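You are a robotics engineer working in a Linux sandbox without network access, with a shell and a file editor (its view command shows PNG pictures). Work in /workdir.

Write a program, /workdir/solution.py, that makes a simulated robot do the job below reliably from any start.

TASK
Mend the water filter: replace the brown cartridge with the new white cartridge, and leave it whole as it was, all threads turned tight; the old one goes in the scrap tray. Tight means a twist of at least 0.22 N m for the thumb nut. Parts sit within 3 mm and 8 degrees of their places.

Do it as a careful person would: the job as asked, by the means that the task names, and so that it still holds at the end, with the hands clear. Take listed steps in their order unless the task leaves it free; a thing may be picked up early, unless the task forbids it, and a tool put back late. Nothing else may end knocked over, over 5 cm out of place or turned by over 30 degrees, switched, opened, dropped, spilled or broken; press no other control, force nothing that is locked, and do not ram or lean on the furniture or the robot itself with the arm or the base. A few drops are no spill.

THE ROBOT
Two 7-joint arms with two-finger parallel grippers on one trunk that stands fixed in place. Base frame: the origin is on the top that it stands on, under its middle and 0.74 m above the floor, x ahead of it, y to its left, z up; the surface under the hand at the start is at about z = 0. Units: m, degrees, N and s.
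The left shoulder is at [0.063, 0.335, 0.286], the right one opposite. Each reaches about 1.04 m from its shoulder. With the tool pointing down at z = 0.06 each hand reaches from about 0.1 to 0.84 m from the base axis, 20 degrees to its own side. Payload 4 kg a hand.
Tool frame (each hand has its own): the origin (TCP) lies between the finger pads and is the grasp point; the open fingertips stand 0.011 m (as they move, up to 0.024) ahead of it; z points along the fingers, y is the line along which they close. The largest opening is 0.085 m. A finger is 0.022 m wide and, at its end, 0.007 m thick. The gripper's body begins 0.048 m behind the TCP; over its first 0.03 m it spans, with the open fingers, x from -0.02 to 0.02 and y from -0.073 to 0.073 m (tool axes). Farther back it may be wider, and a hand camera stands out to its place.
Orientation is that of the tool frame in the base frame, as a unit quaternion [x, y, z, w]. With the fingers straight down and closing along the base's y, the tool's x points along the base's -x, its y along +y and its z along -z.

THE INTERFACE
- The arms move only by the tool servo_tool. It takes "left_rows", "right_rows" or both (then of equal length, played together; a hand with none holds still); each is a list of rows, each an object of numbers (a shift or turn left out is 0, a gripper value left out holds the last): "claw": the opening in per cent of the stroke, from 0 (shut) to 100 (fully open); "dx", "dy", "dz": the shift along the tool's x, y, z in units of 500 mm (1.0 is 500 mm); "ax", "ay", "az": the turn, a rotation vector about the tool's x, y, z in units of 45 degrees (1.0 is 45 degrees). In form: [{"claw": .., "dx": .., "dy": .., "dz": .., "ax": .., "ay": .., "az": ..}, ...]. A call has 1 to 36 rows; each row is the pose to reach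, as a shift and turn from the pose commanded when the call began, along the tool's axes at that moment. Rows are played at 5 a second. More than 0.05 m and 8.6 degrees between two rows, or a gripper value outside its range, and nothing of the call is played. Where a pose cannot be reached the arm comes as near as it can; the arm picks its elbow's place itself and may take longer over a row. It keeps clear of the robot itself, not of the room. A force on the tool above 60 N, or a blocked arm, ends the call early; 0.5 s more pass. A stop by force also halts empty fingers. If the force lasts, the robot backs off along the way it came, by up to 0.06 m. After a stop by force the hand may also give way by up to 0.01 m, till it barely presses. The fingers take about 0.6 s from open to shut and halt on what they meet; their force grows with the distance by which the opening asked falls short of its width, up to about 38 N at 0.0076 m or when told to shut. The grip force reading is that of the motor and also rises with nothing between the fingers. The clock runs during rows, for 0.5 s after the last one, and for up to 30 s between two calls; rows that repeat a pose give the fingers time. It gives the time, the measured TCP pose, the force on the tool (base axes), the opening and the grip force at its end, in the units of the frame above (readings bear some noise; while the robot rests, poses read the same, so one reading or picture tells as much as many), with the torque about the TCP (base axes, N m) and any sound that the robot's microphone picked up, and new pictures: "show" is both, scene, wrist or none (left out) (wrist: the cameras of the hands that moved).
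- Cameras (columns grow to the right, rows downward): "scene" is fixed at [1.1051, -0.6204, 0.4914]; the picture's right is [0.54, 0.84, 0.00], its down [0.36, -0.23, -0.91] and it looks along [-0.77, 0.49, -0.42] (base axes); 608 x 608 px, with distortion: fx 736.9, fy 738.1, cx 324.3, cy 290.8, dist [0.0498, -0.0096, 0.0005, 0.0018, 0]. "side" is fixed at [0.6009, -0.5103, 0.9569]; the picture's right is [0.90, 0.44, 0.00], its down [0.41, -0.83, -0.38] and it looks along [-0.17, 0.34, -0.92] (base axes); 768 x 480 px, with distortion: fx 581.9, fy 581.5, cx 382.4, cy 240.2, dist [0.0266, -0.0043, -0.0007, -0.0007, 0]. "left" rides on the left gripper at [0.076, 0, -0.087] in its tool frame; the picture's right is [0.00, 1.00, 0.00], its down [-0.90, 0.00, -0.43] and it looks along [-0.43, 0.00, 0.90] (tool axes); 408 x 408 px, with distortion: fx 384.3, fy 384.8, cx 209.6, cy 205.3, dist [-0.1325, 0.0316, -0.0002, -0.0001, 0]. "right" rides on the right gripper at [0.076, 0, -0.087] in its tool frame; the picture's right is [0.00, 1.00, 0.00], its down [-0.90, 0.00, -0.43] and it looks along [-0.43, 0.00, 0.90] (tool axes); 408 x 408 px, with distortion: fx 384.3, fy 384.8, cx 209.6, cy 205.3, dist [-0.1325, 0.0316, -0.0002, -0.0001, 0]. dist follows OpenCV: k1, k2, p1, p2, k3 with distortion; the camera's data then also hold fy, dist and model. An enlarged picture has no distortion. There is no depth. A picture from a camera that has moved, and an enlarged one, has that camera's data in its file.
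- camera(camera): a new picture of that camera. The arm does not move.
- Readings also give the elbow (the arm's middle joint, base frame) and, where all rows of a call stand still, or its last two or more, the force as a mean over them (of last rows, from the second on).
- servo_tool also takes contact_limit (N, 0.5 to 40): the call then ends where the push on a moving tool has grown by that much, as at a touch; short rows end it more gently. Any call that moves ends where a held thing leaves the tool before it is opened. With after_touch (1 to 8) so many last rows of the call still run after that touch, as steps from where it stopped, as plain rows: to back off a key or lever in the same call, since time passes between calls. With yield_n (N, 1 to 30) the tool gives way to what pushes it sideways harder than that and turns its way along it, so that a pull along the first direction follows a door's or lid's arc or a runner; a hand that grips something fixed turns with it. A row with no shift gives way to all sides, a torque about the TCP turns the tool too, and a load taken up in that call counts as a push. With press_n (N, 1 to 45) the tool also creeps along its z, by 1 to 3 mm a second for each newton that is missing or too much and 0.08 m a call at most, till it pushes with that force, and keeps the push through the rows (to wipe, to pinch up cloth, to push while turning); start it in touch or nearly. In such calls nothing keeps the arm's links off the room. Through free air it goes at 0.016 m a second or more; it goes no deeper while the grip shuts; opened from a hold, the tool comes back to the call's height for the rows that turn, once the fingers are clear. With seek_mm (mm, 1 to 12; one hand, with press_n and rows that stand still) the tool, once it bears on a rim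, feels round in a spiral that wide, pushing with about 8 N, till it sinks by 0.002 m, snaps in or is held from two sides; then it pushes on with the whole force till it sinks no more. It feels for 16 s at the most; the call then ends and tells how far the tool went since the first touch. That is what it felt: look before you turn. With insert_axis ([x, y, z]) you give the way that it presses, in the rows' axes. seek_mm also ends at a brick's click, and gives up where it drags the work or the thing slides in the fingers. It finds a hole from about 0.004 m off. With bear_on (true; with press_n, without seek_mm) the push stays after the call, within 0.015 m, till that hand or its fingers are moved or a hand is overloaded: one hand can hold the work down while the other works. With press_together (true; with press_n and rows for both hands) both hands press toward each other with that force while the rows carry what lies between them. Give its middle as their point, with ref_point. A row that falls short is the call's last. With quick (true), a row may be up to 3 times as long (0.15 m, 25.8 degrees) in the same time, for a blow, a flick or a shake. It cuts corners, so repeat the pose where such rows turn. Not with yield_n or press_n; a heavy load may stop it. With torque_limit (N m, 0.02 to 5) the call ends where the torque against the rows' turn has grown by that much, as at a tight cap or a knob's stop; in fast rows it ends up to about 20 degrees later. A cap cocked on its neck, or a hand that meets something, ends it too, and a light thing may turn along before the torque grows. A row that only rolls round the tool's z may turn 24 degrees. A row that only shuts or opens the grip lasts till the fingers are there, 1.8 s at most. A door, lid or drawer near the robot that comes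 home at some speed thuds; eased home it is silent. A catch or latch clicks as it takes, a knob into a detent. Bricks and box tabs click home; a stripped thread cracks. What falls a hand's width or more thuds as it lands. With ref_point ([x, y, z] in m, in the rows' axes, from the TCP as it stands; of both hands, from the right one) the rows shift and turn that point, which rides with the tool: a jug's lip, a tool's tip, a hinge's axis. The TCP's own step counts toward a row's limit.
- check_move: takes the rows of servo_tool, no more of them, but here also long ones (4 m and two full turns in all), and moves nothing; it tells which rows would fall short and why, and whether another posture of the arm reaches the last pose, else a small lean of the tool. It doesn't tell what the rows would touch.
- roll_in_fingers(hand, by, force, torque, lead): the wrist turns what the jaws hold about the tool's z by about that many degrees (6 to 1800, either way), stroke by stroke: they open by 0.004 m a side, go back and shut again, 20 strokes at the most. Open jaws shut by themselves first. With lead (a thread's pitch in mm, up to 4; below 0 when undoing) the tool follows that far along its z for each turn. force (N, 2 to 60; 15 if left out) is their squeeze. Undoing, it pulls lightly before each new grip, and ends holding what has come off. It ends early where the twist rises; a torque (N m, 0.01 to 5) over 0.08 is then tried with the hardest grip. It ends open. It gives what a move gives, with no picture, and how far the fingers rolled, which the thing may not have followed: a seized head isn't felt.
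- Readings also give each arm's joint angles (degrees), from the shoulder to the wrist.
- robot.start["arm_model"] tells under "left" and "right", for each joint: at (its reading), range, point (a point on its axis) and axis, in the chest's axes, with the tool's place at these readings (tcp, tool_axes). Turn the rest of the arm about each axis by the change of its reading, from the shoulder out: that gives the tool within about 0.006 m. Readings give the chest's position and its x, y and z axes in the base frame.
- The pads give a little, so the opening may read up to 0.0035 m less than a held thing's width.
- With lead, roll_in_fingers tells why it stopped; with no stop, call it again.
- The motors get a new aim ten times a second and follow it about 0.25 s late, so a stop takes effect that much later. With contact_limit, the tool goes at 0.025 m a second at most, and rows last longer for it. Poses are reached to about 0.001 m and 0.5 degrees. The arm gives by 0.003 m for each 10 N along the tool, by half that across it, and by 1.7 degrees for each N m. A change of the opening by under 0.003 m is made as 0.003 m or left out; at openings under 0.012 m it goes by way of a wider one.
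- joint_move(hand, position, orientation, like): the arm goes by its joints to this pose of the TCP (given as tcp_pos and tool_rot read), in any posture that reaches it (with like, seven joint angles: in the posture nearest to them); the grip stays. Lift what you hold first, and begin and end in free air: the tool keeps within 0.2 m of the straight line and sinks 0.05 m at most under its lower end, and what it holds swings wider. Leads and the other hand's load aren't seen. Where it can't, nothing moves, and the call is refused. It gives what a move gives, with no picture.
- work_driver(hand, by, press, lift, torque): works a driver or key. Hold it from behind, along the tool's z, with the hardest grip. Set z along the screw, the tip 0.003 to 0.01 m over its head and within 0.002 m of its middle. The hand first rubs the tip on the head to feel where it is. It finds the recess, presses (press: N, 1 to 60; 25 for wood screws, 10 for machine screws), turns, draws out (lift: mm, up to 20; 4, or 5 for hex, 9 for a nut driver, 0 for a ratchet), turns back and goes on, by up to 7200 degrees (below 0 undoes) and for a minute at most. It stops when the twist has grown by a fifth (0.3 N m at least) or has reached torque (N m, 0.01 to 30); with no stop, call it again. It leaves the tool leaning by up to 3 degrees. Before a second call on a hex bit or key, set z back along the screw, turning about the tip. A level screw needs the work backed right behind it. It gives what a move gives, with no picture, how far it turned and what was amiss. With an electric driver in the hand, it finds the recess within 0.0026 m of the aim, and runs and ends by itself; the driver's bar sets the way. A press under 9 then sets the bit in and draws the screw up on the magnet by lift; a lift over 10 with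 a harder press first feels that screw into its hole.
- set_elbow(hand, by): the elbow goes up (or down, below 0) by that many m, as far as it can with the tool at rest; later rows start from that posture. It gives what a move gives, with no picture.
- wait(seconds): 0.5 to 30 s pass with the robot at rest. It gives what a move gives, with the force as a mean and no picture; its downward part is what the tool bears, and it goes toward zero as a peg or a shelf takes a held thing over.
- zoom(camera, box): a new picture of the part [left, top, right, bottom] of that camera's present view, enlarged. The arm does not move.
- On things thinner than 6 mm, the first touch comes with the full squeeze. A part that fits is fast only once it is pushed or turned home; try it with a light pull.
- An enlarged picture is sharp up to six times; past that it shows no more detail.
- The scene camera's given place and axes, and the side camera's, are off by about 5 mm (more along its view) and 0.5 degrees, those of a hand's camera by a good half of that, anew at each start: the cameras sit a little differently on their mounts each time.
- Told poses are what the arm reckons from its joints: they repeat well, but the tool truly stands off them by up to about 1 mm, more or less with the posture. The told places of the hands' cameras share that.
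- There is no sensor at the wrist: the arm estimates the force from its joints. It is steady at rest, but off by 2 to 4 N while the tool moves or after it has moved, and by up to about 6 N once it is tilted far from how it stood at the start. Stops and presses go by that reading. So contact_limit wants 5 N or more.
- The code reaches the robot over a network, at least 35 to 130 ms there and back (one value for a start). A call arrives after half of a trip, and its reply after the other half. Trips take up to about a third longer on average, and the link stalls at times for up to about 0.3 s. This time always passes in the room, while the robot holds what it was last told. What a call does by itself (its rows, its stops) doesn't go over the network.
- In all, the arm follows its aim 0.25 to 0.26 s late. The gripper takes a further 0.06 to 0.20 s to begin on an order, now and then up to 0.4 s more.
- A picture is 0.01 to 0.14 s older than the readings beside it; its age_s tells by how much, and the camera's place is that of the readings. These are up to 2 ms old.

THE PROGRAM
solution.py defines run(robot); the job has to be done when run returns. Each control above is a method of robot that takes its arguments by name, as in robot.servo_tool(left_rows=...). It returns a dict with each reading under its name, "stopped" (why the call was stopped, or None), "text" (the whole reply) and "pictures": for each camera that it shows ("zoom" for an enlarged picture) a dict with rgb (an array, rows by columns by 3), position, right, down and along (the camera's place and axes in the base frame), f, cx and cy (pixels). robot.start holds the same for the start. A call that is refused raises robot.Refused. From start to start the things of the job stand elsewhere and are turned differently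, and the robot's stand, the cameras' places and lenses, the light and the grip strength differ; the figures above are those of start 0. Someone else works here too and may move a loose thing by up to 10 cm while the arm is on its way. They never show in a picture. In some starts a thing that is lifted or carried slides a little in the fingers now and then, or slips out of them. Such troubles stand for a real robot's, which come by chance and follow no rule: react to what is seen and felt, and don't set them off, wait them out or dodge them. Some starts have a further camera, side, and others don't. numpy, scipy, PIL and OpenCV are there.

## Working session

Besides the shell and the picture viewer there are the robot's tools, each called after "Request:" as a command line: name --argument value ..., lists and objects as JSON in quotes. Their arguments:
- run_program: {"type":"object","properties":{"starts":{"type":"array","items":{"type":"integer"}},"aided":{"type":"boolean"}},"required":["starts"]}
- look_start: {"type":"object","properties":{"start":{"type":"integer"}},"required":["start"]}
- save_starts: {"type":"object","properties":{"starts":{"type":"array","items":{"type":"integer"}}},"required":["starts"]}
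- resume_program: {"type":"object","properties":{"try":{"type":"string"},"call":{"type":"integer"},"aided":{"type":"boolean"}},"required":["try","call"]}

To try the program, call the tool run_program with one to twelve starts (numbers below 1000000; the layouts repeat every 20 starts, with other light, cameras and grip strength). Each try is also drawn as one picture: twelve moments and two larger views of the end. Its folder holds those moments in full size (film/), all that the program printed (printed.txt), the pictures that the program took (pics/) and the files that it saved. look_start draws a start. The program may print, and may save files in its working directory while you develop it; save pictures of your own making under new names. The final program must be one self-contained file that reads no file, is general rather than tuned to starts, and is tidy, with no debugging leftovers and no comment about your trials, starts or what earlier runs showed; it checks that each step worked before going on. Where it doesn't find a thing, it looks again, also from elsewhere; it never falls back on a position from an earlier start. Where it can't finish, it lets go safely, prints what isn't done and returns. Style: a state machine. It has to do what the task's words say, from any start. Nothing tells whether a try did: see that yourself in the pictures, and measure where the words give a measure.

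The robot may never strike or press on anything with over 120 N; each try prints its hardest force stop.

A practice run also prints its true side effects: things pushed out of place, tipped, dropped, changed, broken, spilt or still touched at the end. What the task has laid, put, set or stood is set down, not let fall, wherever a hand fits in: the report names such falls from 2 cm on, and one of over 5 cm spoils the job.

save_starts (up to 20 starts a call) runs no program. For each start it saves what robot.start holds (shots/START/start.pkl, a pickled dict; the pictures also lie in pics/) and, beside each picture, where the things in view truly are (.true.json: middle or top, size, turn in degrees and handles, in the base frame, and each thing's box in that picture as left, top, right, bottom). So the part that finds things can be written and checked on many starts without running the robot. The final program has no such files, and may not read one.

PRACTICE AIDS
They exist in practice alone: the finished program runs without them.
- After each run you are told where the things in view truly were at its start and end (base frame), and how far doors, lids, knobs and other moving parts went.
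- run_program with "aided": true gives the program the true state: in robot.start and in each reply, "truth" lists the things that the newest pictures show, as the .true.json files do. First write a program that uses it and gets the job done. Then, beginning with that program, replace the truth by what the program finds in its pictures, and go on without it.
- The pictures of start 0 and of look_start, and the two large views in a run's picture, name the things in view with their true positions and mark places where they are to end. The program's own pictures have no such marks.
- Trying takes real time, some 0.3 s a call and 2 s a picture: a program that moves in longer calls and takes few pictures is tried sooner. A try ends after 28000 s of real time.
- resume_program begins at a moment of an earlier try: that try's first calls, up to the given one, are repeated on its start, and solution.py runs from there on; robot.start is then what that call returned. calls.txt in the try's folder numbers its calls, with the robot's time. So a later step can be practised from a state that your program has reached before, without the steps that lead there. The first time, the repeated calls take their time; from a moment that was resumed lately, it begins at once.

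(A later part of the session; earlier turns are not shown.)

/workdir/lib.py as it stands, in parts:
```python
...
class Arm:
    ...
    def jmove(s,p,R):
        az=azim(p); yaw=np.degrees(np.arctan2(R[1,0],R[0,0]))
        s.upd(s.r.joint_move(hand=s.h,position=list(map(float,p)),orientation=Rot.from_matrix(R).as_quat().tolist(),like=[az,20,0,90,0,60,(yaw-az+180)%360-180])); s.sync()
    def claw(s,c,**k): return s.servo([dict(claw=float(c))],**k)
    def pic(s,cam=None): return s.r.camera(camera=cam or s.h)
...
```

View /workdir/pics/m.png

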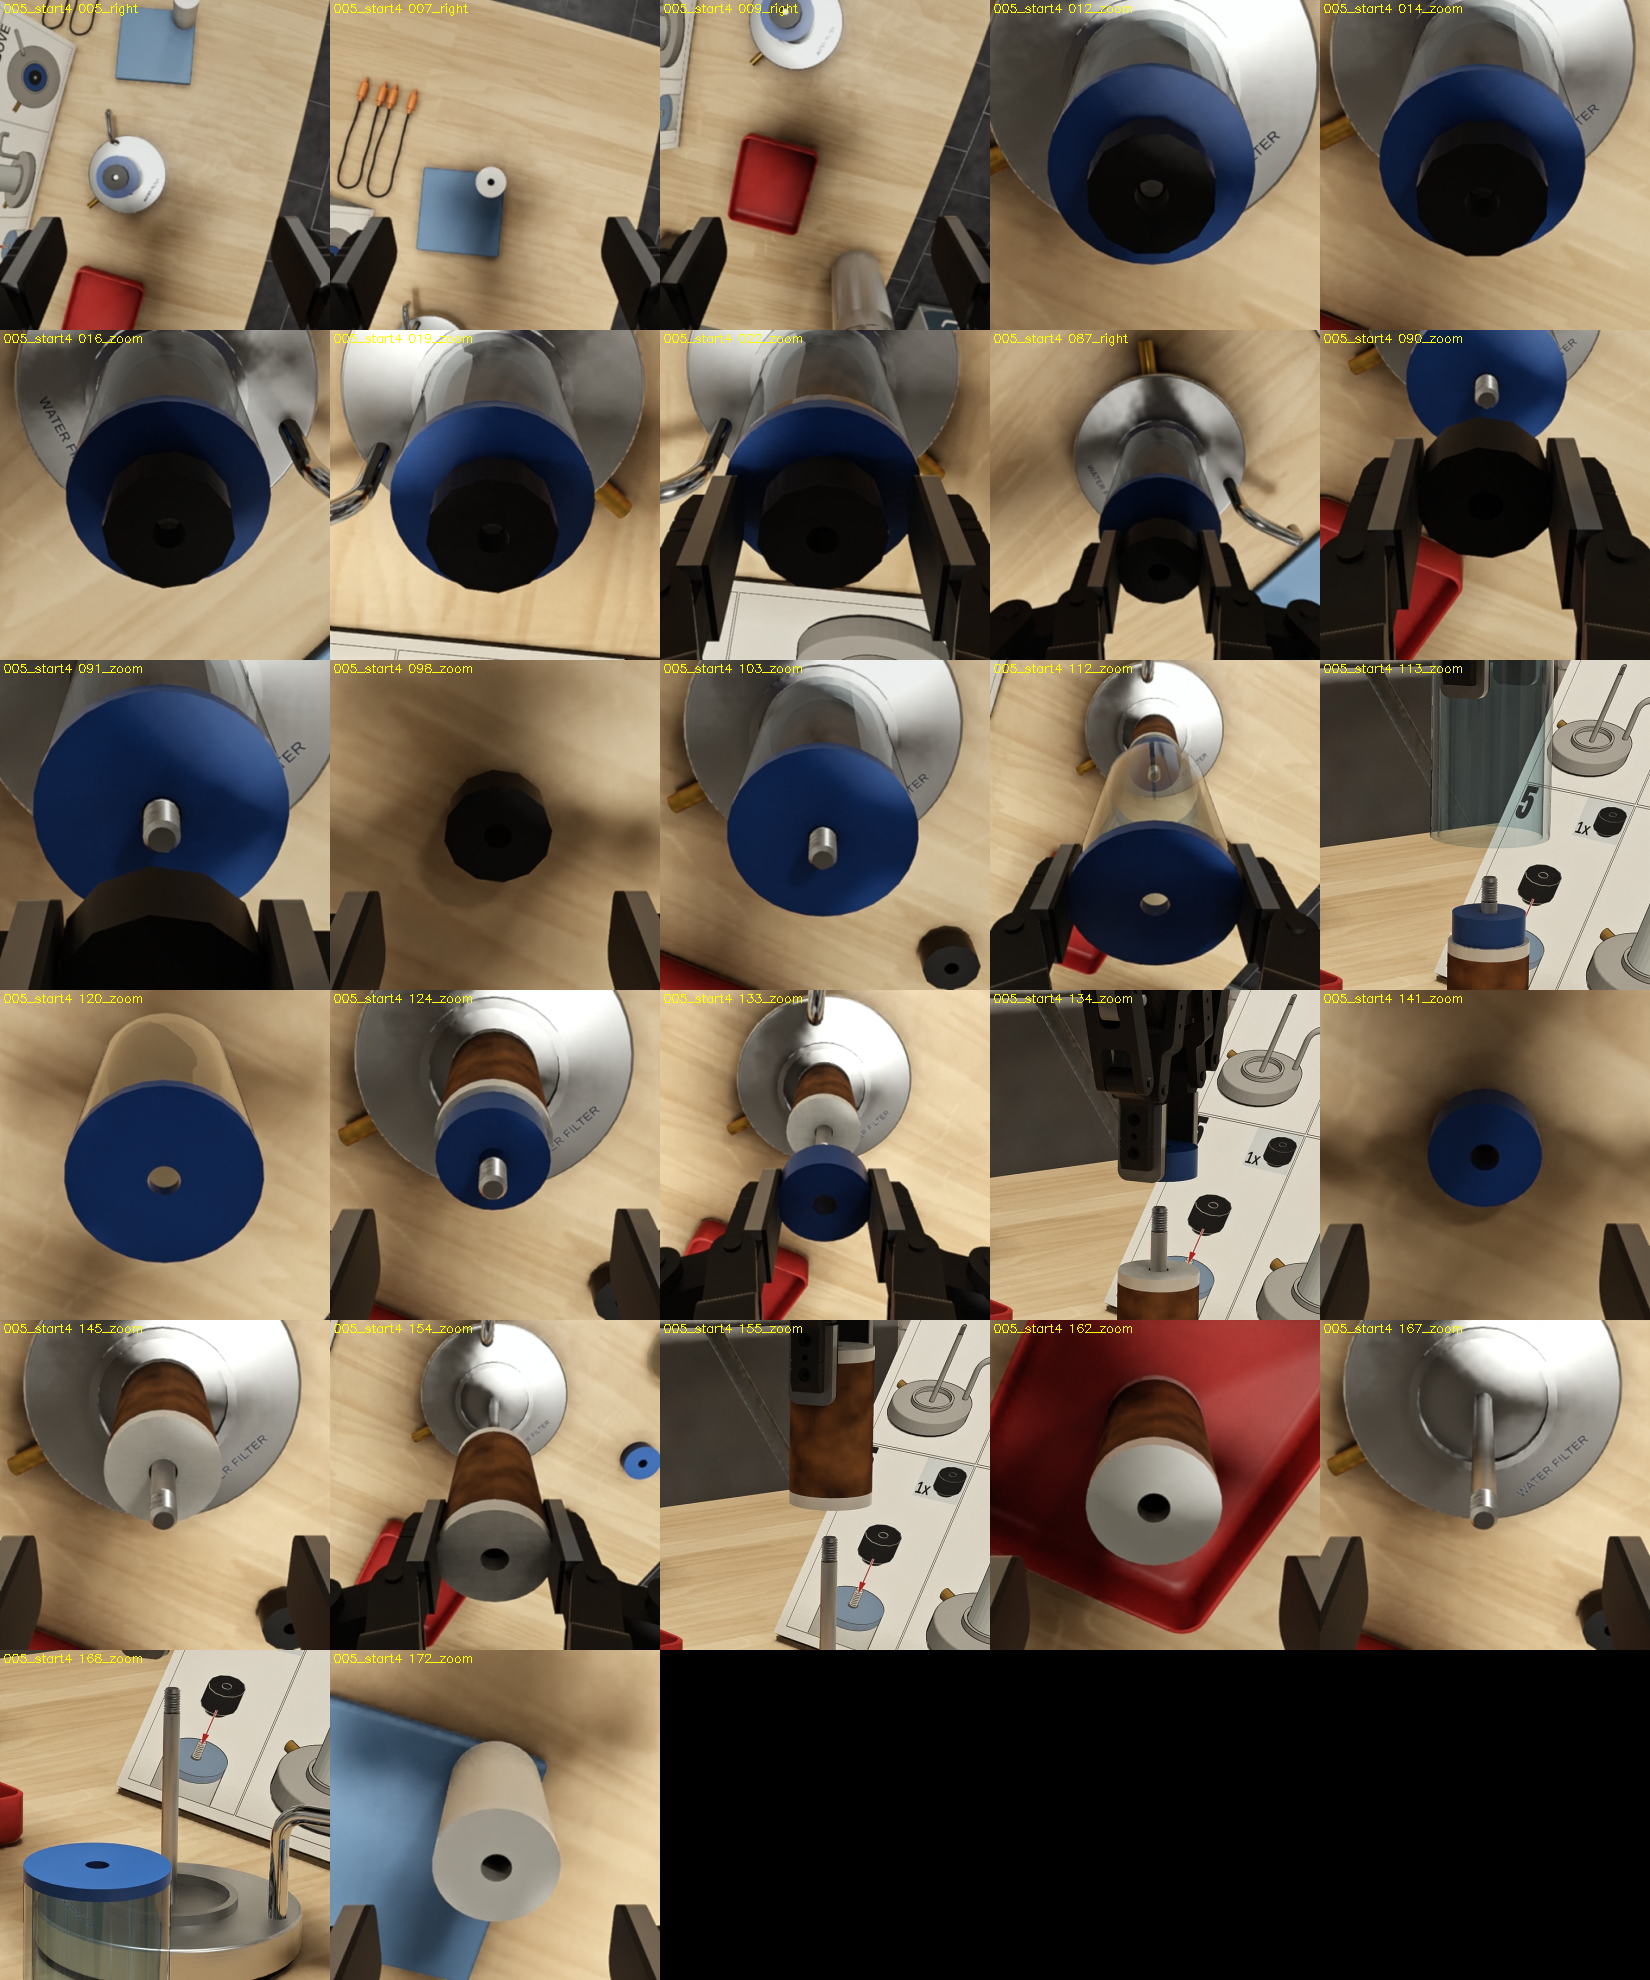

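```bash
cd /workdir; cat > vis.py <<'E'
import numpy as np, cv2
from scipy.spatial.transform import Rotation as Rot
from scipy.optimize import least_squares
UP=np.array([0,0,1.])
def unit(v): return v/np.maximum(np.linalg.norm(v,axis=-1,keepdims=True),1e-9)
class View:
    def __init__(s,pic,mount=np.zeros(6),hand=None):
        s.pic=pic; s.hand=hand; s.rgb=np.asarray(pic['rgb']); s.f=pic['f']
        s.set_mount(mount)
        l=np.log(cv2.GaussianBlur(s.rgb.astype(np.float32),(0,0),1.0)+25)
        s.tone=np.dstack([l.mean(2),2*(l[...,2]-l[...,0]),2*(l[...,1]-l[...,0])])
    def set_mount(s,m):
        A=np.array([s.pic['right'],s.pic['down'],s.pic['along']],float).T
        s.eye=np.array(s.pic['position'])+A@m[:3]; s.axes=A@Rot.from_rotvec(m[3:]).as_matrix()
    def project(s,P):
        c=(P-s.eye)@s.axes; n=c[...,:2]/np.maximum(c[...,2:],1e-3)
        if s.pic.get('dist') is not None:
            k=s.pic['dist']; r2=np.minimum((n**2).sum(-1,keepdims=True),1.5); n=n*(1+k[0]*r2+k[1]*r2**2)
        return n*[s.f,s.pic.get('fy',s.f)]+[s.pic['cx'],s.pic['cy']]
    def sample(s,img,uv,fill=0):
        flat=uv.reshape(-1,2).astype(np.float32); n=len(flat); pad=(-n)%512
        flat=np.vstack([flat,np.zeros((pad,2),np.float32)]).reshape(-1,512,2)
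        o=cv2.remap(img,flat,None,cv2.INTER_LINEAR,borderMode=cv2.BORDER_REPLICATE)
        return o.reshape(n+pad,-1)[:n].reshape(uv.shape[:-1]+img.shape[2:])
    def clear(s,P):
        uv=s.project(P); h,w=s.rgb.shape[:2]
        ok=(uv>3).all(-1)&(uv<[w-4,h-4]).all(-1)
        if s.hand is not None:
            p,R,gap=s.hand; e=(s.eye-p)@R; Q=(P-p)@R
            for x in (0.013,0.0,-0.013):
                t=np.clip((x-e[0])/np.minimum(Q[...,0]-e[0],-1e-6),0,1)[...,None]; X=e+t*(Q-e)
                ok&=~((abs(X[...,1])>gap/2-0.0015)&(X[...,2]<tip(gap)+0.002)&(abs(X[...,0])<0.0135))
        return ok
def tip(gap): return np.interp(gap,[0,0.034,0.058,0.085],[0.024,0.023,0.019,0.011])
def frame(axis):
    u=unit(np.cross([0.3,0.9,0.31],axis)); return u,np.cross(axis,u)
def outline(model,eye,base,axis,step=0.0015):
    """visible edges of stacked cylinders (r,z0,z1,kind): points, tangents in (r,angle,z) form"""
    u,v=frame(axis); e=eye-base; ez=e@axis; er=np.hypot(e@u,e@v); ea=np.arctan2(e@v,e@u)
    pts=[]
    for i,(r,z0,z1,kind) in enumerate(model):
        half=np.arccos(min(1,r/max(er,1e-6)))
        ang=np.linspace(-np.pi,np.pi,max(16,int(2*np.pi*r/step)),endpoint=False)
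        for z,facing,tag in ((z0,ez<z0,'b'),(z1,ez>z1,'t')):
            if tag not in kind: continue
            a=ang if facing else (ang[abs(ang)<half] if 'h' not in kind else ang[:0])
            pts+=[(i,r,ea+x,z,0) for x in a]
        if 's' in kind and half>0:
            pts+=[(i,r,ea+sg*half,z,1) for sg in (-1,1) for z in np.arange(z0+step/2,z1,step*1.5)]
    pts=np.array(pts).reshape(-1,5)
    P,_=place(pts,base,axis); ok=np.ones(len(P),bool)
    t=np.linspace(0.0005,0.08,60)[:,None,None]; X=P+t*unit(eye-P)-base
    Xz=X@axis; Xr=np.linalg.norm(X-Xz[...,None]*axis,axis=-1)
    for i,(r,z0,z1,kind) in enumerate(model):
        if 'h' in kind or 'c' in kind: continue
        ok&=~(((Xr<r+0.0005)&(Xz>z0+1e-4)&(Xz<z1+0.0003)).any(0)&(pts[:,0]!=i))
    return pts[ok]
def place(pts,base,axis):
    u,v=frame(axis); c,s=np.cos(pts[:,2:3]),np.sin(pts[:,2:3])
    P=base+pts[:,1:2]*(c*u+s*v)+pts[:,3:4]*axis
    return P,np.where(pts[:,4:5]>0,axis,c*v-s*u)
def edges(view,model,base,axis):
    pts=outline(model,view.eye,base,axis); P,T=place(pts,base,axis); ok=view.clear(P)
    pts,P,T=pts[ok],P[ok],T[ok]
    uv=view.project(P); t=unit(view.project(P+1e-4*T)-uv)
    return pts,uv,np.stack([-t[:,1],t[:,0]],1),view.f/np.linalg.norm(base-view.eye+axis*model[0][2])
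def slope(view,uv,n):
    return np.linalg.norm(view.sample(view.tone,uv+n)-view.sample(view.tone,uv-n),axis=-1)
def match(view,uv,n,reach):
    s=np.arange(-np.ceil(reach)-1,np.ceil(reach)+1.1,0.5)
    g=slope(view,uv[:,None]+s[None,:,None]*n[:,None],n[:,None])
    peak=(g[:,1:-1]>=g[:,:-2])&(g[:,1:-1]>g[:,2:])
    val=np.where(peak,np.sqrt(g[:,1:-1])*np.exp(-0.5*(s[1:-1]/reach)**2),0)
    k=val.argmax(1)+1; i=np.arange(len(uv)); a,b,c=g[i,k-1],g[i,k],g[i,k+1]
    d=s[k]+0.25*(a-c)/np.minimum(a-2*b+c,-1e-6)*peak[i,k-1]
    return uv+d[:,None]*n,np.clip((b-0.03)/0.1,0,1)*peak[i,k-1]
def fit(views,model,pose,x0,sigma,search=0.0,mount=None):
    """pose(x)->(base,axis). x pulled to x0 with sigma"""
    x0=np.array(x0,float); x=x0.copy(); sigma=np.array(sigma,float)
    def use(x):
        if mount is not None:
            for v in views: v.set_mount(mount(x))
        return pose(x)
    shifts=[np.zeros(2)]*len(views)
    if search:
        shifts=[]
        for v in views:
            pts,uv,n,k=edges(v,model,*use(x))
            g=np.arange(-search*k,search*k+1,2.0); G=np.stack(np.meshgrid(g,g),-1).reshape(-1,2)
            sub=slice(None,None,max(1,len(uv)//120))
            sc=np.minimum(slope(v,uv[None,sub]+G[:,None],1.5*n[None,sub]),0.3).sum(1)
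            shifts.append(G[sc.argmax()])
    for it,reach in enumerate((0.0015,0.001,0.0007,0.0005,0.0005)):
        obs=[]
        for v,sh in zip(views,shifts):
            pts,uv,n,k=edges(v,model,*use(x))
            if len(pts)<10: return x,0.,None
            m,w=match(v,uv+(sh if it==0 else 0),n,max(reach*k,1.5)); obs.append((v,pts,m,n,w,k))
        def res(x,raw=False):
            b,a=use(x)
            d=[((v.project(place(pts,b,a)[0])-m)*n).sum(1)/k for v,pts,m,n,w,k in obs]
            if raw: return d
            return np.concatenate([di*o[4]/0.0003 for di,o in zip(d,obs)]+[2*(x-x0)/sigma])
        x=least_squares(res,x,x_scale=sigma,loss='soft_l1' if it==0 else 'cauchy',max_nfev=25).x
    d=np.concatenate(res(x,True)); w=np.concatenate([o[4] for o in obs])
    return x,float((w*(abs(d)<0.0005)).mean()),(obs,res(x,True))
def draw(view,model,base,axis):
    im=view.rgb[:,:,::-1].copy(); pts,uv,n,k=edges(view,model,base,axis)
    for p in uv: cv2.circle(im,(int(p[0]*8),int(p[1]*8)),6,(0,255,0),-1,cv2.LINE_AA,3)
    return im
def sheet(ims,cols,size,out='pics/m.png'):
    ims=[cv2.resize(i,(size,size),interpolation=cv2.INTER_AREA) for i in ims]
    while len(ims)%cols: ims.append(np.zeros_like(ims[0]))
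    cv2.imwrite(out,np.vstack([np.hstack(ims[i:i+cols]) for i in range(0,len(ims),cols)]))
E
cat > t1.py <<'E'
from vis import *
import pickle,time
np.set_printoptions(precision=2,suppress=True,linewidth=150)
L=pickle.load(open('runs/005_start4/log.pkl','rb'))
print([(i,l['tag']) for i,l in enumerate(L)]); print(L[3]['pic']['rgb'].shape,L[3]['pic'].keys())
V=lambda i,m=np.zeros(6): View(L[i]['pic'],m,(L[i]['p'],L[i]['R'],L[i]['w']))
for l in L[::4]: print((l['pic']['position']-l['p'])@l['R']*1000)
CAP=[(0.029,0.112,0.117,'bt'),(0.0168,0.122,0.136,'tbs')]
vs=[V(i) for i in (3,4,5,6,7)]
t=time.time()
x,q,(obs,d)=fit(vs,CAP,lambda x:(x[:3],UP),[0.447,-0.129,0,0,0,0,0,0,0],[.01,.01,.001]+[.003]*3+[.005]*3,search=0.008,mount=lambda x:x[3:])
print(x[:6]*1000,np.degrees(x[6:]),q,time.time()-t)
for o,di in zip(obs,d):
    pts=o[1]; print([(int(i),z,round(np.median(di[m])*1000,2),round(np.std(di[m])*1000,2)) for i,z in sorted(set(map(tuple,pts[pts[:,4]==0][:,[0,3]].tolist()))) for m in [(pts[:,0]==i)&(pts[:,3]==z)]])
sheet([draw(v,CAP,x[:3],UP) for v in vs[:4]],2,540)
np.save('m4.npy',x)
E
python3 t1.py
```

```text
[(0, 'survey'), (1, 'survey'), (2, 'survey'), (3, 'cap'), (4, 'cap'), (5, 'cap'), (6, 'cap'), (7, 'cap'), (8, 'nut held'), (9, 'rod'), (10, 'thumb nut parked'), (11, 'filter housing on'), (12, 'filter housing held'), (13, 'filter housing parked'), (14, 'sealing collar on'), (15, 'sealing collar held'), (16, 'sealing collar parked'), (17, 'brown cartridge on'), (18, 'brown cartridge held'), (19, 'brown cartridge parked'), (20, 'bare'), (21, 'white')]
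(408, 408, 3) dict_keys(['position', 'right', 'down', 'along', 'f', 'cx', 'cy', 'age_s', 'rgb'])
[ 77.13   0.35 -86.36]
[ 76.61   0.49 -87.14]
[ 77.14   0.71 -86.77]
[ 77.18   0.89 -86.87]
[ 76.87   0.8  -86.56]
[ 76.85   0.59 -87.22]
[ 448.01 -128.44    0.05    2.55   -3.05   -3.87] [-0.6  -0.65 -0.02] 0.8808649182319641 0.29872775077819824
[(0, 0.112, np.float64(-0.1), np.float64(0.32)), (0, 0.117, np.float64(-0.0), np.float64(0.25)), (1, 0.122, np.float64(0.01), np.float64(0.26)), (1, 0.136, np.float64(0.11), np.float64(0.38))]
[(0, 0.112, np.float64(-0.01), np.float64(0.31)), (0, 0.117, np.float64(0.01), np.float64(0.18)), (1, 0.122, np.float64(0.06), np.float64(0.23)), (1, 0.136, np.float64(0.07), np.float64(0.23))]
[(0, 0.112, np.float64(-0.13), np.float64(0.35)), (0, 0.117, np.float64(0.05), np.float64(0.15)), (1, 0.122, np.float64(-0.07), np.float64(0.18)), (1, 0.136, np.float64(0.06), np.float64(0.26))]
[(0, 0.112, np.float64(0.29), np.float64(0.31)), (0, 0.117, np.float64(0.2), np.float64(0.38)), (1, 0.122, np.float64(0.35), np.float64(0.24)), (1, 0.136, np.float64(0.05), np.float64(0.31))]
[(0, 0.112, np.float64(-0.26), np.float64(0.42)), (0, 0.117, np.float64(-0.24), np.float64(0.16)), (1, 0.122, np.float64(-0.21), np.float64(0.24)), (1, 0.136, np.float64(-0.03), np.float64(0.38))]
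```

View /workdir/pics/m.png

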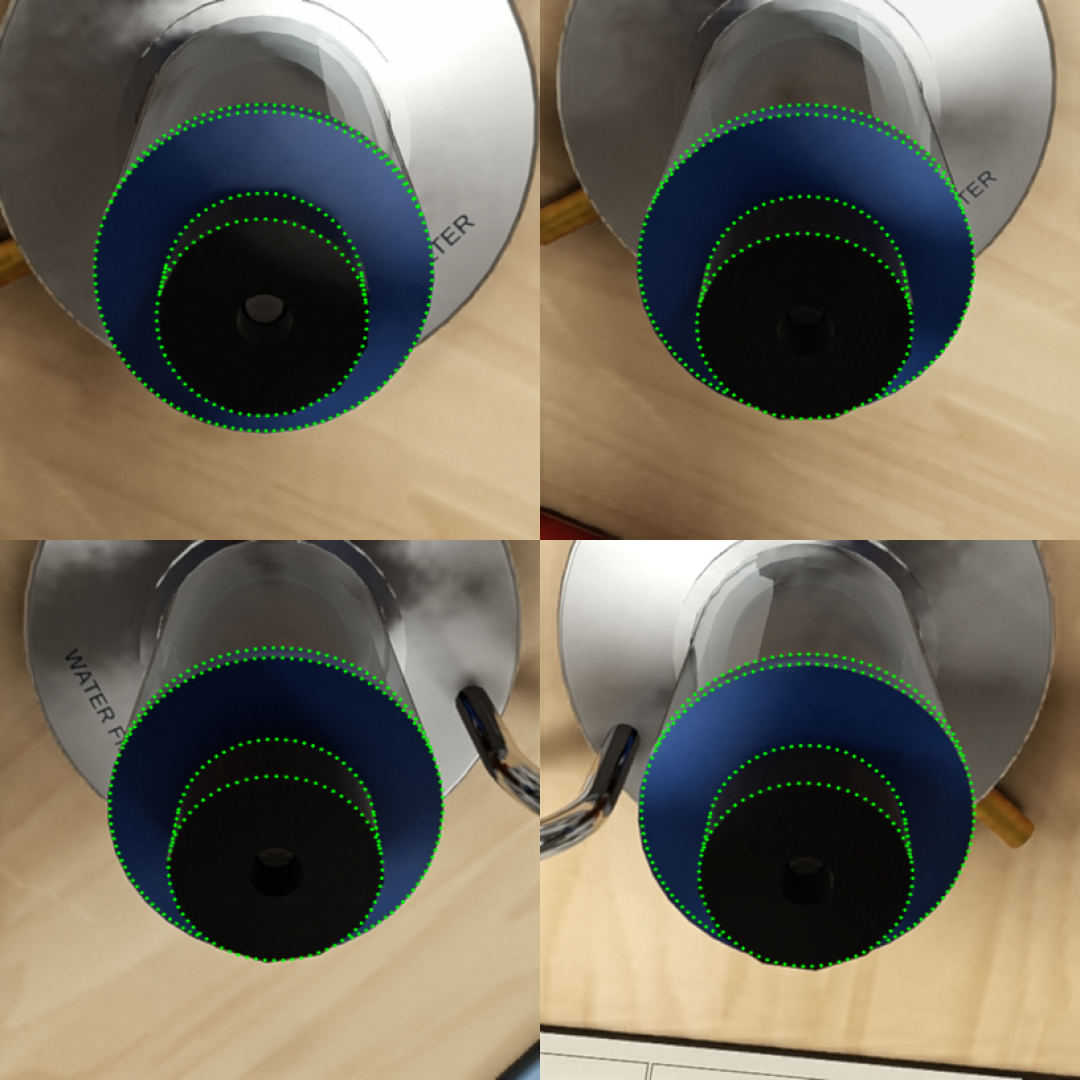

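```bash
cd /workdir; cat > t2.py <<'E'
from vis import *
import pickle,time
np.set_printoptions(precision=2,suppress=True,linewidth=150)
L=pickle.load(open('runs/005_start4/log.pkl','rb'))
X=np.load('m4.npy'); M=X[3:]
V=lambda i: View(L[i]['pic'],M,(L[i]['p'],L[i]['R'],L[i]['w']))
NUT=[(0.0168,0.005,0.019,'tbs')]
COL=[(0.018,0,0.014,'tbs'),(0.0047,0,0.014,'th')]
CAR=[(0.0199,0,0.076,'tbs'),(0.0047,0,0.076,'th')]
HOU=[(0.029,0.09,0.095,'tb'),(0.0047,0.09,0.095,'th'),(0.029,0,0.09,'bsc')]
BASE=[(0.06,0.003,0.02,'tb')]
ROD=[(0.004,0.022,0.128,'s'),(0.003,0.128,0.129,'t')]
up=lambda m,z:[(r,a+z,b+z,k) for r,a,b,k in m]
ims=[]
def rep(i,model,x0,free=False,search=0.008):
    v=V(i)
    if free:
        R=L[i]['R']; pose=lambda x:(x[:3]-0.02*0*UP,unit(UP+x[3]*R[:,0]+x[4]*R[:,1])); x0=list(x0)+[0,0]; sg=[.003,.003,.003,.05,.01]
    else: pose=lambda x:(x[:3],UP); sg=[.01,.01,.0001]
    x,q,(obs,d)=fit([v],model,pose,x0,sg,search=search)
    pts=obs[0][1]; di=d[0]; w=obs[0][4]
    print(i,L[i]['tag'],x[:3]*1000,np.degrees(x[3:]),round(q,2),L[i]['p']*1000 if free else '')
    print('     ',[(int(j),round(z,4),round(float(np.median(di[m]))*1000,2),round(float(np.std(di[m]))*1000,2),round(float(w[m].mean()),1)) for j,z in sorted(set(map(tuple,pts[pts[:,4]==0][:,[0,3]].tolist()))) for m in [(pts[:,0]==j)&(pts[:,3]==z)]])
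    ims.append(draw(v,model,*pose(x)))
c=[0.448,-0.1284,0]
rep(10,NUT,[0.356,-0.261,0]); rep(13,HOU,[0.556,-0.259,0]); rep(16,COL,[0.457,-0.289,0]); rep(19,CAR,[0.198,-0.145,0.004]); rep(21,CAR,[0.73,-0.152,0.01])
rep(20,BASE+ROD,c); rep(17,BASE+ROD+up(CAR,0.022),c); rep(11,BASE+ROD+up(HOU,0.022),c)
rep(8,NUT,L[8]['p']-[0,0,0.027],1);rep(12,HOU,L[12]['p']-[0,0,0.091],1);rep(15,COL,L[15]['p']-[0,0,0.025],1);rep(18,CAR,L[18]['p']-[0,0,0.0745],1)
sheet(ims,4,408)
E
python3 t2.py
```

```text
10 thumb nut parked [ 356.7 -261.2   -2.4] [] 0.93 
      [(0, 0.005, -0.0, 0.23, 1.0), (0, 0.019, 0.0, 0.18, 1.0)]
13 filter housing parked [ 557.73 -259.36    0.01] [] 0.83 
      [(0, 0.09, -0.1, 0.36, 1.0), (0, 0.095, -0.05, 0.14, 1.0), (1, 0.095, -0.26, 0.13, 1.0), (2, 0.0, 0.12, 0.35, 0.8)]
16 sealing collar parked [ 458.51 -289.12   -0.01] [] 0.97 
      [(0, 0.0, 0.05, 0.1, 1.0), (0, 0.014, -0.0, 0.08, 1.0), (1, 0.014, 0.3, 0.04, 1.0)]
19 brown cartridge parked [ 200.02 -144.49    6.08] [] 0.79 
      [(0, 0.0, 0.61, 0.25, 1.0), (0, 0.076, -0.06, 0.24, 1.0), (1, 0.076, 0.05, 0.16, 1.0)]
21 white [ 733.04 -151.63   13.  ] [] 0.97 
      [(0, 0.0, 0.35, 0.28, 1.0), (0, 0.076, -0.06, 0.19, 0.9), (1, 0.076, 0.04, 0.18, 1.0)]
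20 bare [ 450.02 -127.51   13.83] [] 0.49 
      [(0, 0.02, 0.14, 0.61, 0.5), (2, 0.129, -0.02, 0.55, 0.1)]
17 brown cartridge on [ 449.05 -128.09    2.88] [] 0.36 
      [(0, 0.02, 0.18, 0.55, 0.0), (2, 0.129, 0.16, 0.52, 1.0), (3, 0.022, 0.1, 0.71, 0.3), (3, 0.098, 0.02, 0.3, 0.8), (4, 0.098, -0.17, 0.07, 1.0)]
11 filter housing on [ 448.43 -128.72    0.37] [] 0.43 
      [(0, 0.02, -0.01, 0.51, 0.1), (2, 0.129, -0.14, 0.62, 0.9), (3, 0.112, -0.09, 0.5, 0.9), (3, 0.117, -0.0, 0.27, 1.0), (4, 0.117, 0.58, 0.31, 1.0), (5, 0.022, 0.62, 0.75, 0.5)]
8 nut held [ 447.39 -129.35  163.42] [-0.4   0.14] 0.94 [ 446.2 -128.   190.5]
      [(0, 0.005, -0.01, 0.18, 1.0), (0, 0.019, 0.03, 0.16, 1.0)]
12 filter housing held [ 448.39 -129.27  150.07] [0.4  0.67] 0.95 [ 446.7 -129.1  240.6]
      [(0, 0.09, 0.04, 0.25, 1.0), (0, 0.095, 0.01, 0.14, 1.0), (1, 0.095, -0.39, 0.07, 1.0), (2, 0.0, 0.04, 0.26, 0.9)]
15 sealing collar held [ 448.88 -129.7   144.96] [-0.11  0.28] 0.99 [ 446.6 -129.3  170.4]
      [(0, 0.0, 0.0, 0.09, 1.0), (0, 0.014, -0.01, 0.16, 1.0), (1, 0.014, 0.05, 0.16, 1.0)]
18 brown cartridge held [ 449.01 -128.77  147.78] [0.18 1.23] 0.92 [ 447.3 -129.   221.3]
      [(0, 0.0, -0.09, 0.22, 1.0), (0, 0.076, -0.04, 0.24, 1.0), (1, 0.076, -0.02, 0.09, 1.0)]
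```

View /workdir/pics/m.png

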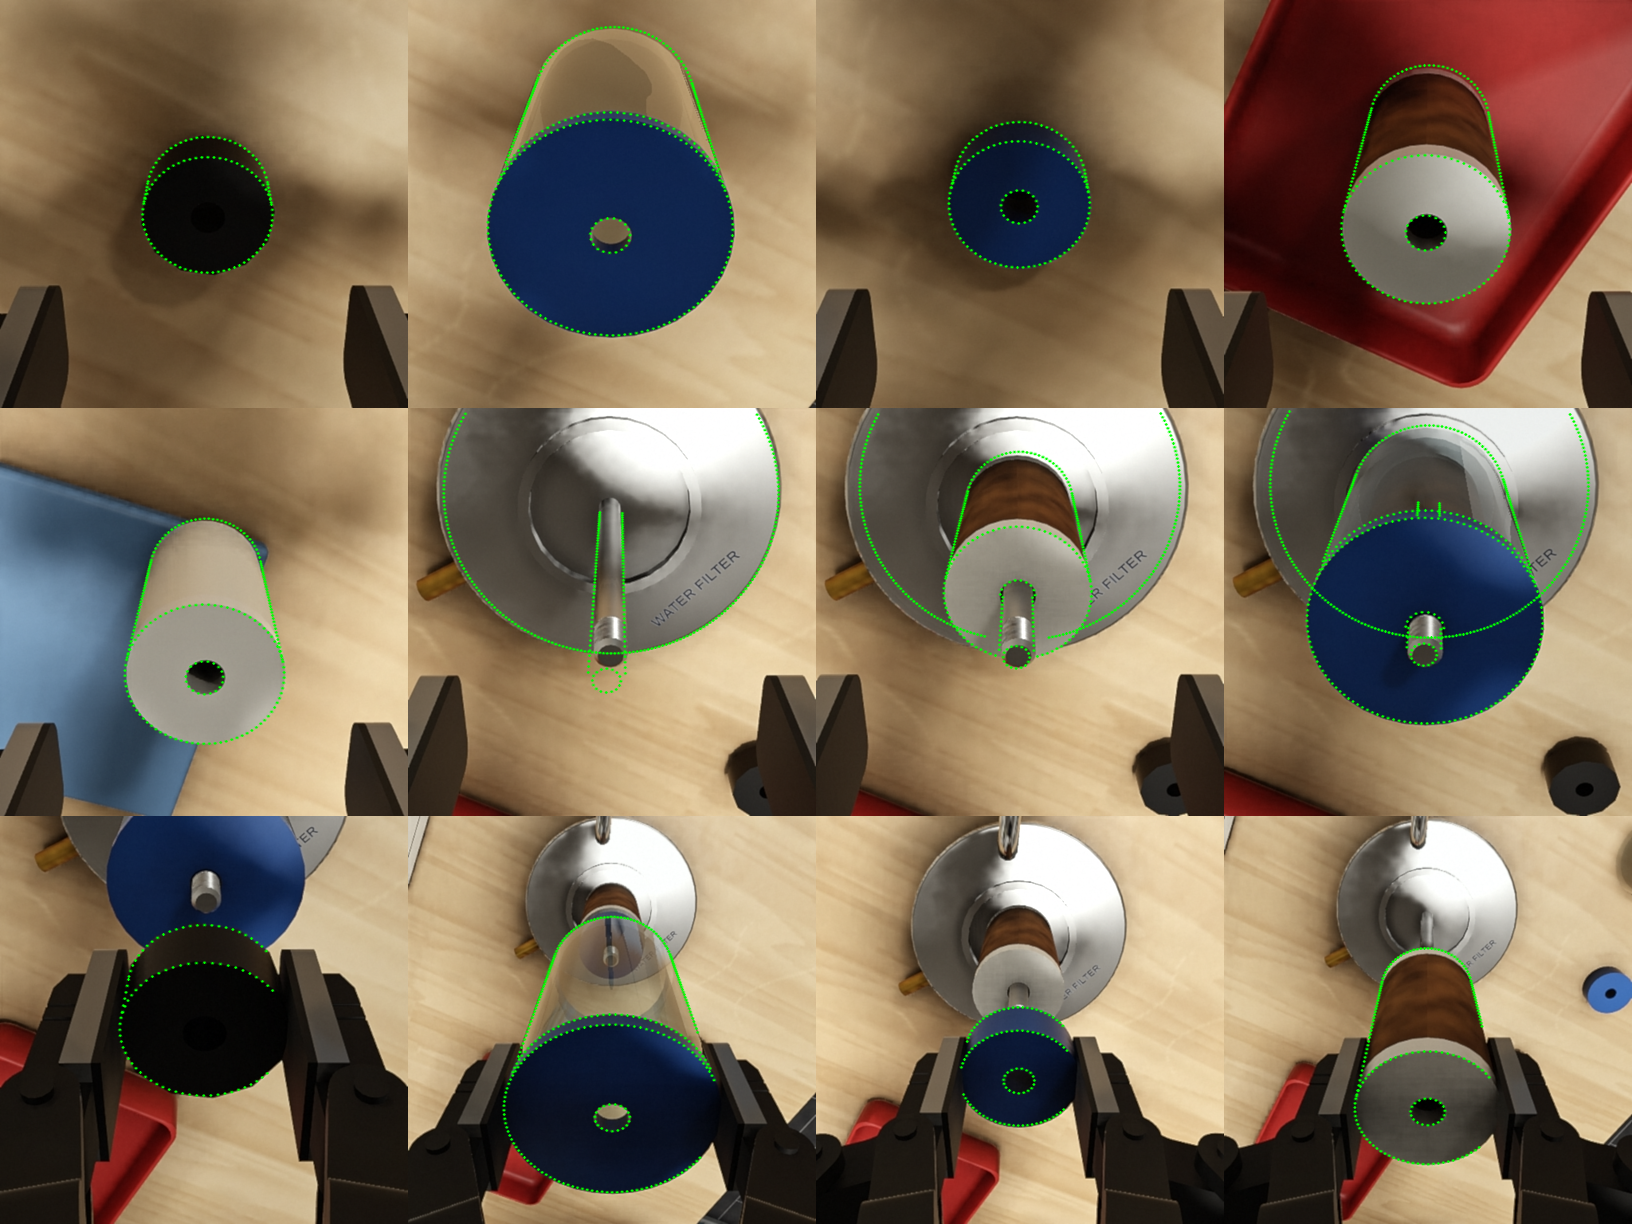

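Request:
save_starts --starts '[20,21,22,23,24,25,26,27,28,29,30,31,32,33,34,35,36,37,38,39]'

```text
shots/20: start.pkl, pics/000_scene.true.json, pics/000_right.true.json, pics/000_left.true.json, pics/000_side.true.json
shots/21: start.pkl, pics/000_scene.true.json, pics/000_right.true.json, pics/000_left.true.json, pics/000_side.true.json
shots/22: start.pkl, pics/000_scene.true.json, pics/000_right.true.json, pics/000_left.true.json, pics/000_side.true.json
shots/23: start.pkl, pics/000_scene.true.json, pics/000_right.true.json, pics/000_left.true.json, pics/000_side.true.json
shots/24: start.pkl, pics/000_scene.true.json, pics/000_right.true.json, pics/000_left.true.json, pics/000_side.true.json
shots/25: start.pkl, pics/000_scene.true.json, pics/000_right.true.json, pics/000_left.true.json, pics/000_side.true.json
shots/26: start.pkl, pics/000_scene.true.json, pics/000_right.true.json, pics/000_left.true.json, pics/000_side.true.json
shots/27: start.pkl, pics/000_scene.true.json, pics/000_right.true.json, pics/000_left.true.json, pics/000_side.true.json
shots/28: start.pkl, pics/000_scene.true.json, pics/000_right.true.json, pics/000_left.true.json, pics/000_side.true.json
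shots/29: start.pkl, pics/000_scene.true.json, pics/000_right.true.json, pics/000_left.true.json, pics/000_side.true.json
shots/30: start.pkl, pics/000_scene.true.json, pics/000_right.true.json, pics/000_left.true.json, pics/000_side.true.json
shots/31: start.pkl, pics/000_scene.true.json, pics/000_right.true.json, pics/000_left.true.json, pics/000_side.true.json
shots/32: start.pkl, pics/000_scene.true.json, pics/000_right.true.json, pics/000_left.true.json, pics/000_side.true.json
shots/33: start.pkl, pics/000_scene.true.json, pics/000_right.true.json, pics/000_left.true.json, pics/000_side.true.json
shots/34: start.pkl, pics/000_scene.true.json, pics/000_right.true.json, pics/000_left.true.json, pics/000_side.true.json
shots/35: start.pkl, pics/000_scene.true.json, pics/000_right.true.json, pics/000_left.true.json, pics/000_side.true.json
shots/36: start.pkl, pics/000_scene.true.json, pics/000_right.true.json, pics/000_left.true.json, pics/000_side.true.json
shots/37: start.pkl, pics/000_scene.true.json, pics/000_right.true.json, pics/000_left.true.json, pics/000_side.true.json
shots/38: start.pkl, pics/000_scene.true.json, pics/000_right.true.json, pics/000_left.true.json, pics/000_side.true.json
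shots/39: start.pkl, pics/000_scene.true.json, pics/000_right.true.json, pics/000_left.true.json, pics/000_side.true.json
```

```bash
cd /workdir; cat > t3.py <<'E'
from vis import *
import pickle,json,glob
import matplotlib
E
cat > t3.py <<'E'
from vis import *
import pickle,json,glob
np.set_printoptions(precision=2,suppress=True,linewidth=150)
def load(s):
    d=pickle.load(open(f'shots/{s}/start.pkl','rb')); T={}
    for f in glob.glob(f'shots/{s}/pics/*.true.json'):
        for t in json.load(open(f))['things']: T.setdefault(t['name'],t)
    return d,T
if __name__=='__main__':
  S={}; ims=[]
  for s in range(40):
    d,T=load(s)
    if s>=20: print(s,len(d['pictures']),T['thumb nut']['centre'],T['white cartridge']['centre'],T['white cartridge']['tilt'],T['white cartridge']['yaw'],end=' | ')
    for cam in ('right','left'):
        v=View(d['pictures'][cam]); c=np.array(T['thumb nut']['centre'])*[1,1,0]
        a=np.linspace(0,6.28,12)[:,None]; ring=np.hstack([np.cos(a),np.sin(a),0*a])
        P={'cap':c+0.024*ring+0.117*UP,'nut':c+0.01*ring+0.134*UP,'white':np.array(T['white cartridge']['centre'])+0.008*ring,'wood':c+[0,-0.1,0]+0.02*ring}
        if 'scrap tray' in T: P['tray']=np.array(T['scrap tray']['centre'])+0.03*ring
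        if 'small blue board' in T: P['board']=np.array(T['small blue board']['centre'])+0.04*ring
        for k,p in P.items():
            uv=v.project(p)
            if (uv>5).all() and (uv<402).all() and not ((uv[:,1]>255)&(abs(uv[:,0]-204)>105)).any():
                px=np.median(v.sample(v.rgb,uv),0); l=np.log(px+10.)
                S.setdefault(k,[]).append([px.mean(),l[2]-l[0],l[1]-l[0]])
        if cam=='right' and s>=20: ims.append(v.rgb[:,:,::-1])
  print()
  for k,x in S.items(): print(k,len(x),np.percentile(x,[0,5,50,95,100],axis=0).T.round(2).tolist())
  sheet(ims,5,300)
E
python3 t3.py
```

```text
20 4 [0.447, -0.219, 0.127] [0.685, -0.202, 0.019] 90 -5.0 | 21 4 [0.499, -0.215, 0.127] [0.722, -0.104, 0.048] 0 136.0 | 22 4 [0.432, -0.268, 0.127] [0.676, -0.173, 0.048] 0 83.0 | 23 4 [0.423, -0.175, 0.127] [0.715, -0.255, 0.019] 90 180.0 | 24 4 [0.447, -0.129, 0.127] [0.73, -0.152, 0.048] 0 -139.0 | 25 4 [0.555, -0.096, 0.127] [0.738, -0.102, 0.048] 0 -10.0 | 26 4 [0.514, -0.159, 0.127] [0.766, -0.157, 0.048] 0 176.0 | 27 4 [0.482, -0.135, 0.127] [0.79, -0.208, 0.02] 90 176.0 | 28 4 [0.56, -0.269, 0.127] [0.873, -0.232, 0.02] 90 19.0 | 29 4 [0.484, -0.171, 0.127] [0.832, -0.148, 0.048] 0 59.0 | 30 4 [0.551, -0.162, 0.127] [0.796, -0.036, 0.048] 0 45.0 | 31 4 [0.512, -0.195, 0.127] [0.748, -0.139, 0.048] 0 128.0 | 32 4 [0.512, -0.2, 0.127] [0.764, -0.101, 0.048] 0 116.0 | 33 4 [0.501, -0.185, 0.127] [0.635, -0.198, 0.048] 0 -28.0 | 34 4 [0.556, -0.114, 0.127] [0.799, -0.064, 0.048] 0 65.0 | 35 4 [0.502, -0.148, 0.127] [0.703, -0.158, 0.048] 0 -71.0 | 36 4 [0.473, -0.21, 0.127] [0.687, -0.084, 0.048] 0 -170.0 | 37 4 [0.42, -0.169, 0.127] [0.629, -0.143, 0.048] 0 -5.0 | 38 4 [0.52, -0.149, 0.127] [0.76, -0.064, 0.048] 0 161.0 | 39 4 [0.413, -0.182, 0.127] [0.658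, -0.191, 0.048] 0 -19.0 | 
cap 12 [[105.0, 107.93, 124.17, 143.62, 156.0], [0.53, 0.56, 0.7, 0.78, 0.78], [0.22, 0.23, 0.29, 0.34, 0.35]]
nut 13 [[60.67, 62.27, 69.5, 91.73, 104.83], [-0.18, -0.15, -0.06, 0.04, 0.09], [-0.11, -0.08, -0.04, 0.0, 0.01]]
white 24 [[104.33, 112.01, 145.42, 234.91, 254.67], [-0.4, -0.39, -0.23, -0.01, 0.02], [-0.18, -0.17, -0.09, -0.0, 0.02]]
wood 38 [[144.33, 165.59, 199.25, 221.78, 236.67], [-0.41, -0.4, -0.3, -0.19, -0.17], [-0.16, -0.15, -0.11, -0.06, -0.04]]
board 8 [[152.0, 152.41, 162.0, 198.56, 210.17], [0.23, 0.24, 0.38, 0.41, 0.42], [0.13, 0.14, 0.2, 0.23, 0.23]]
```

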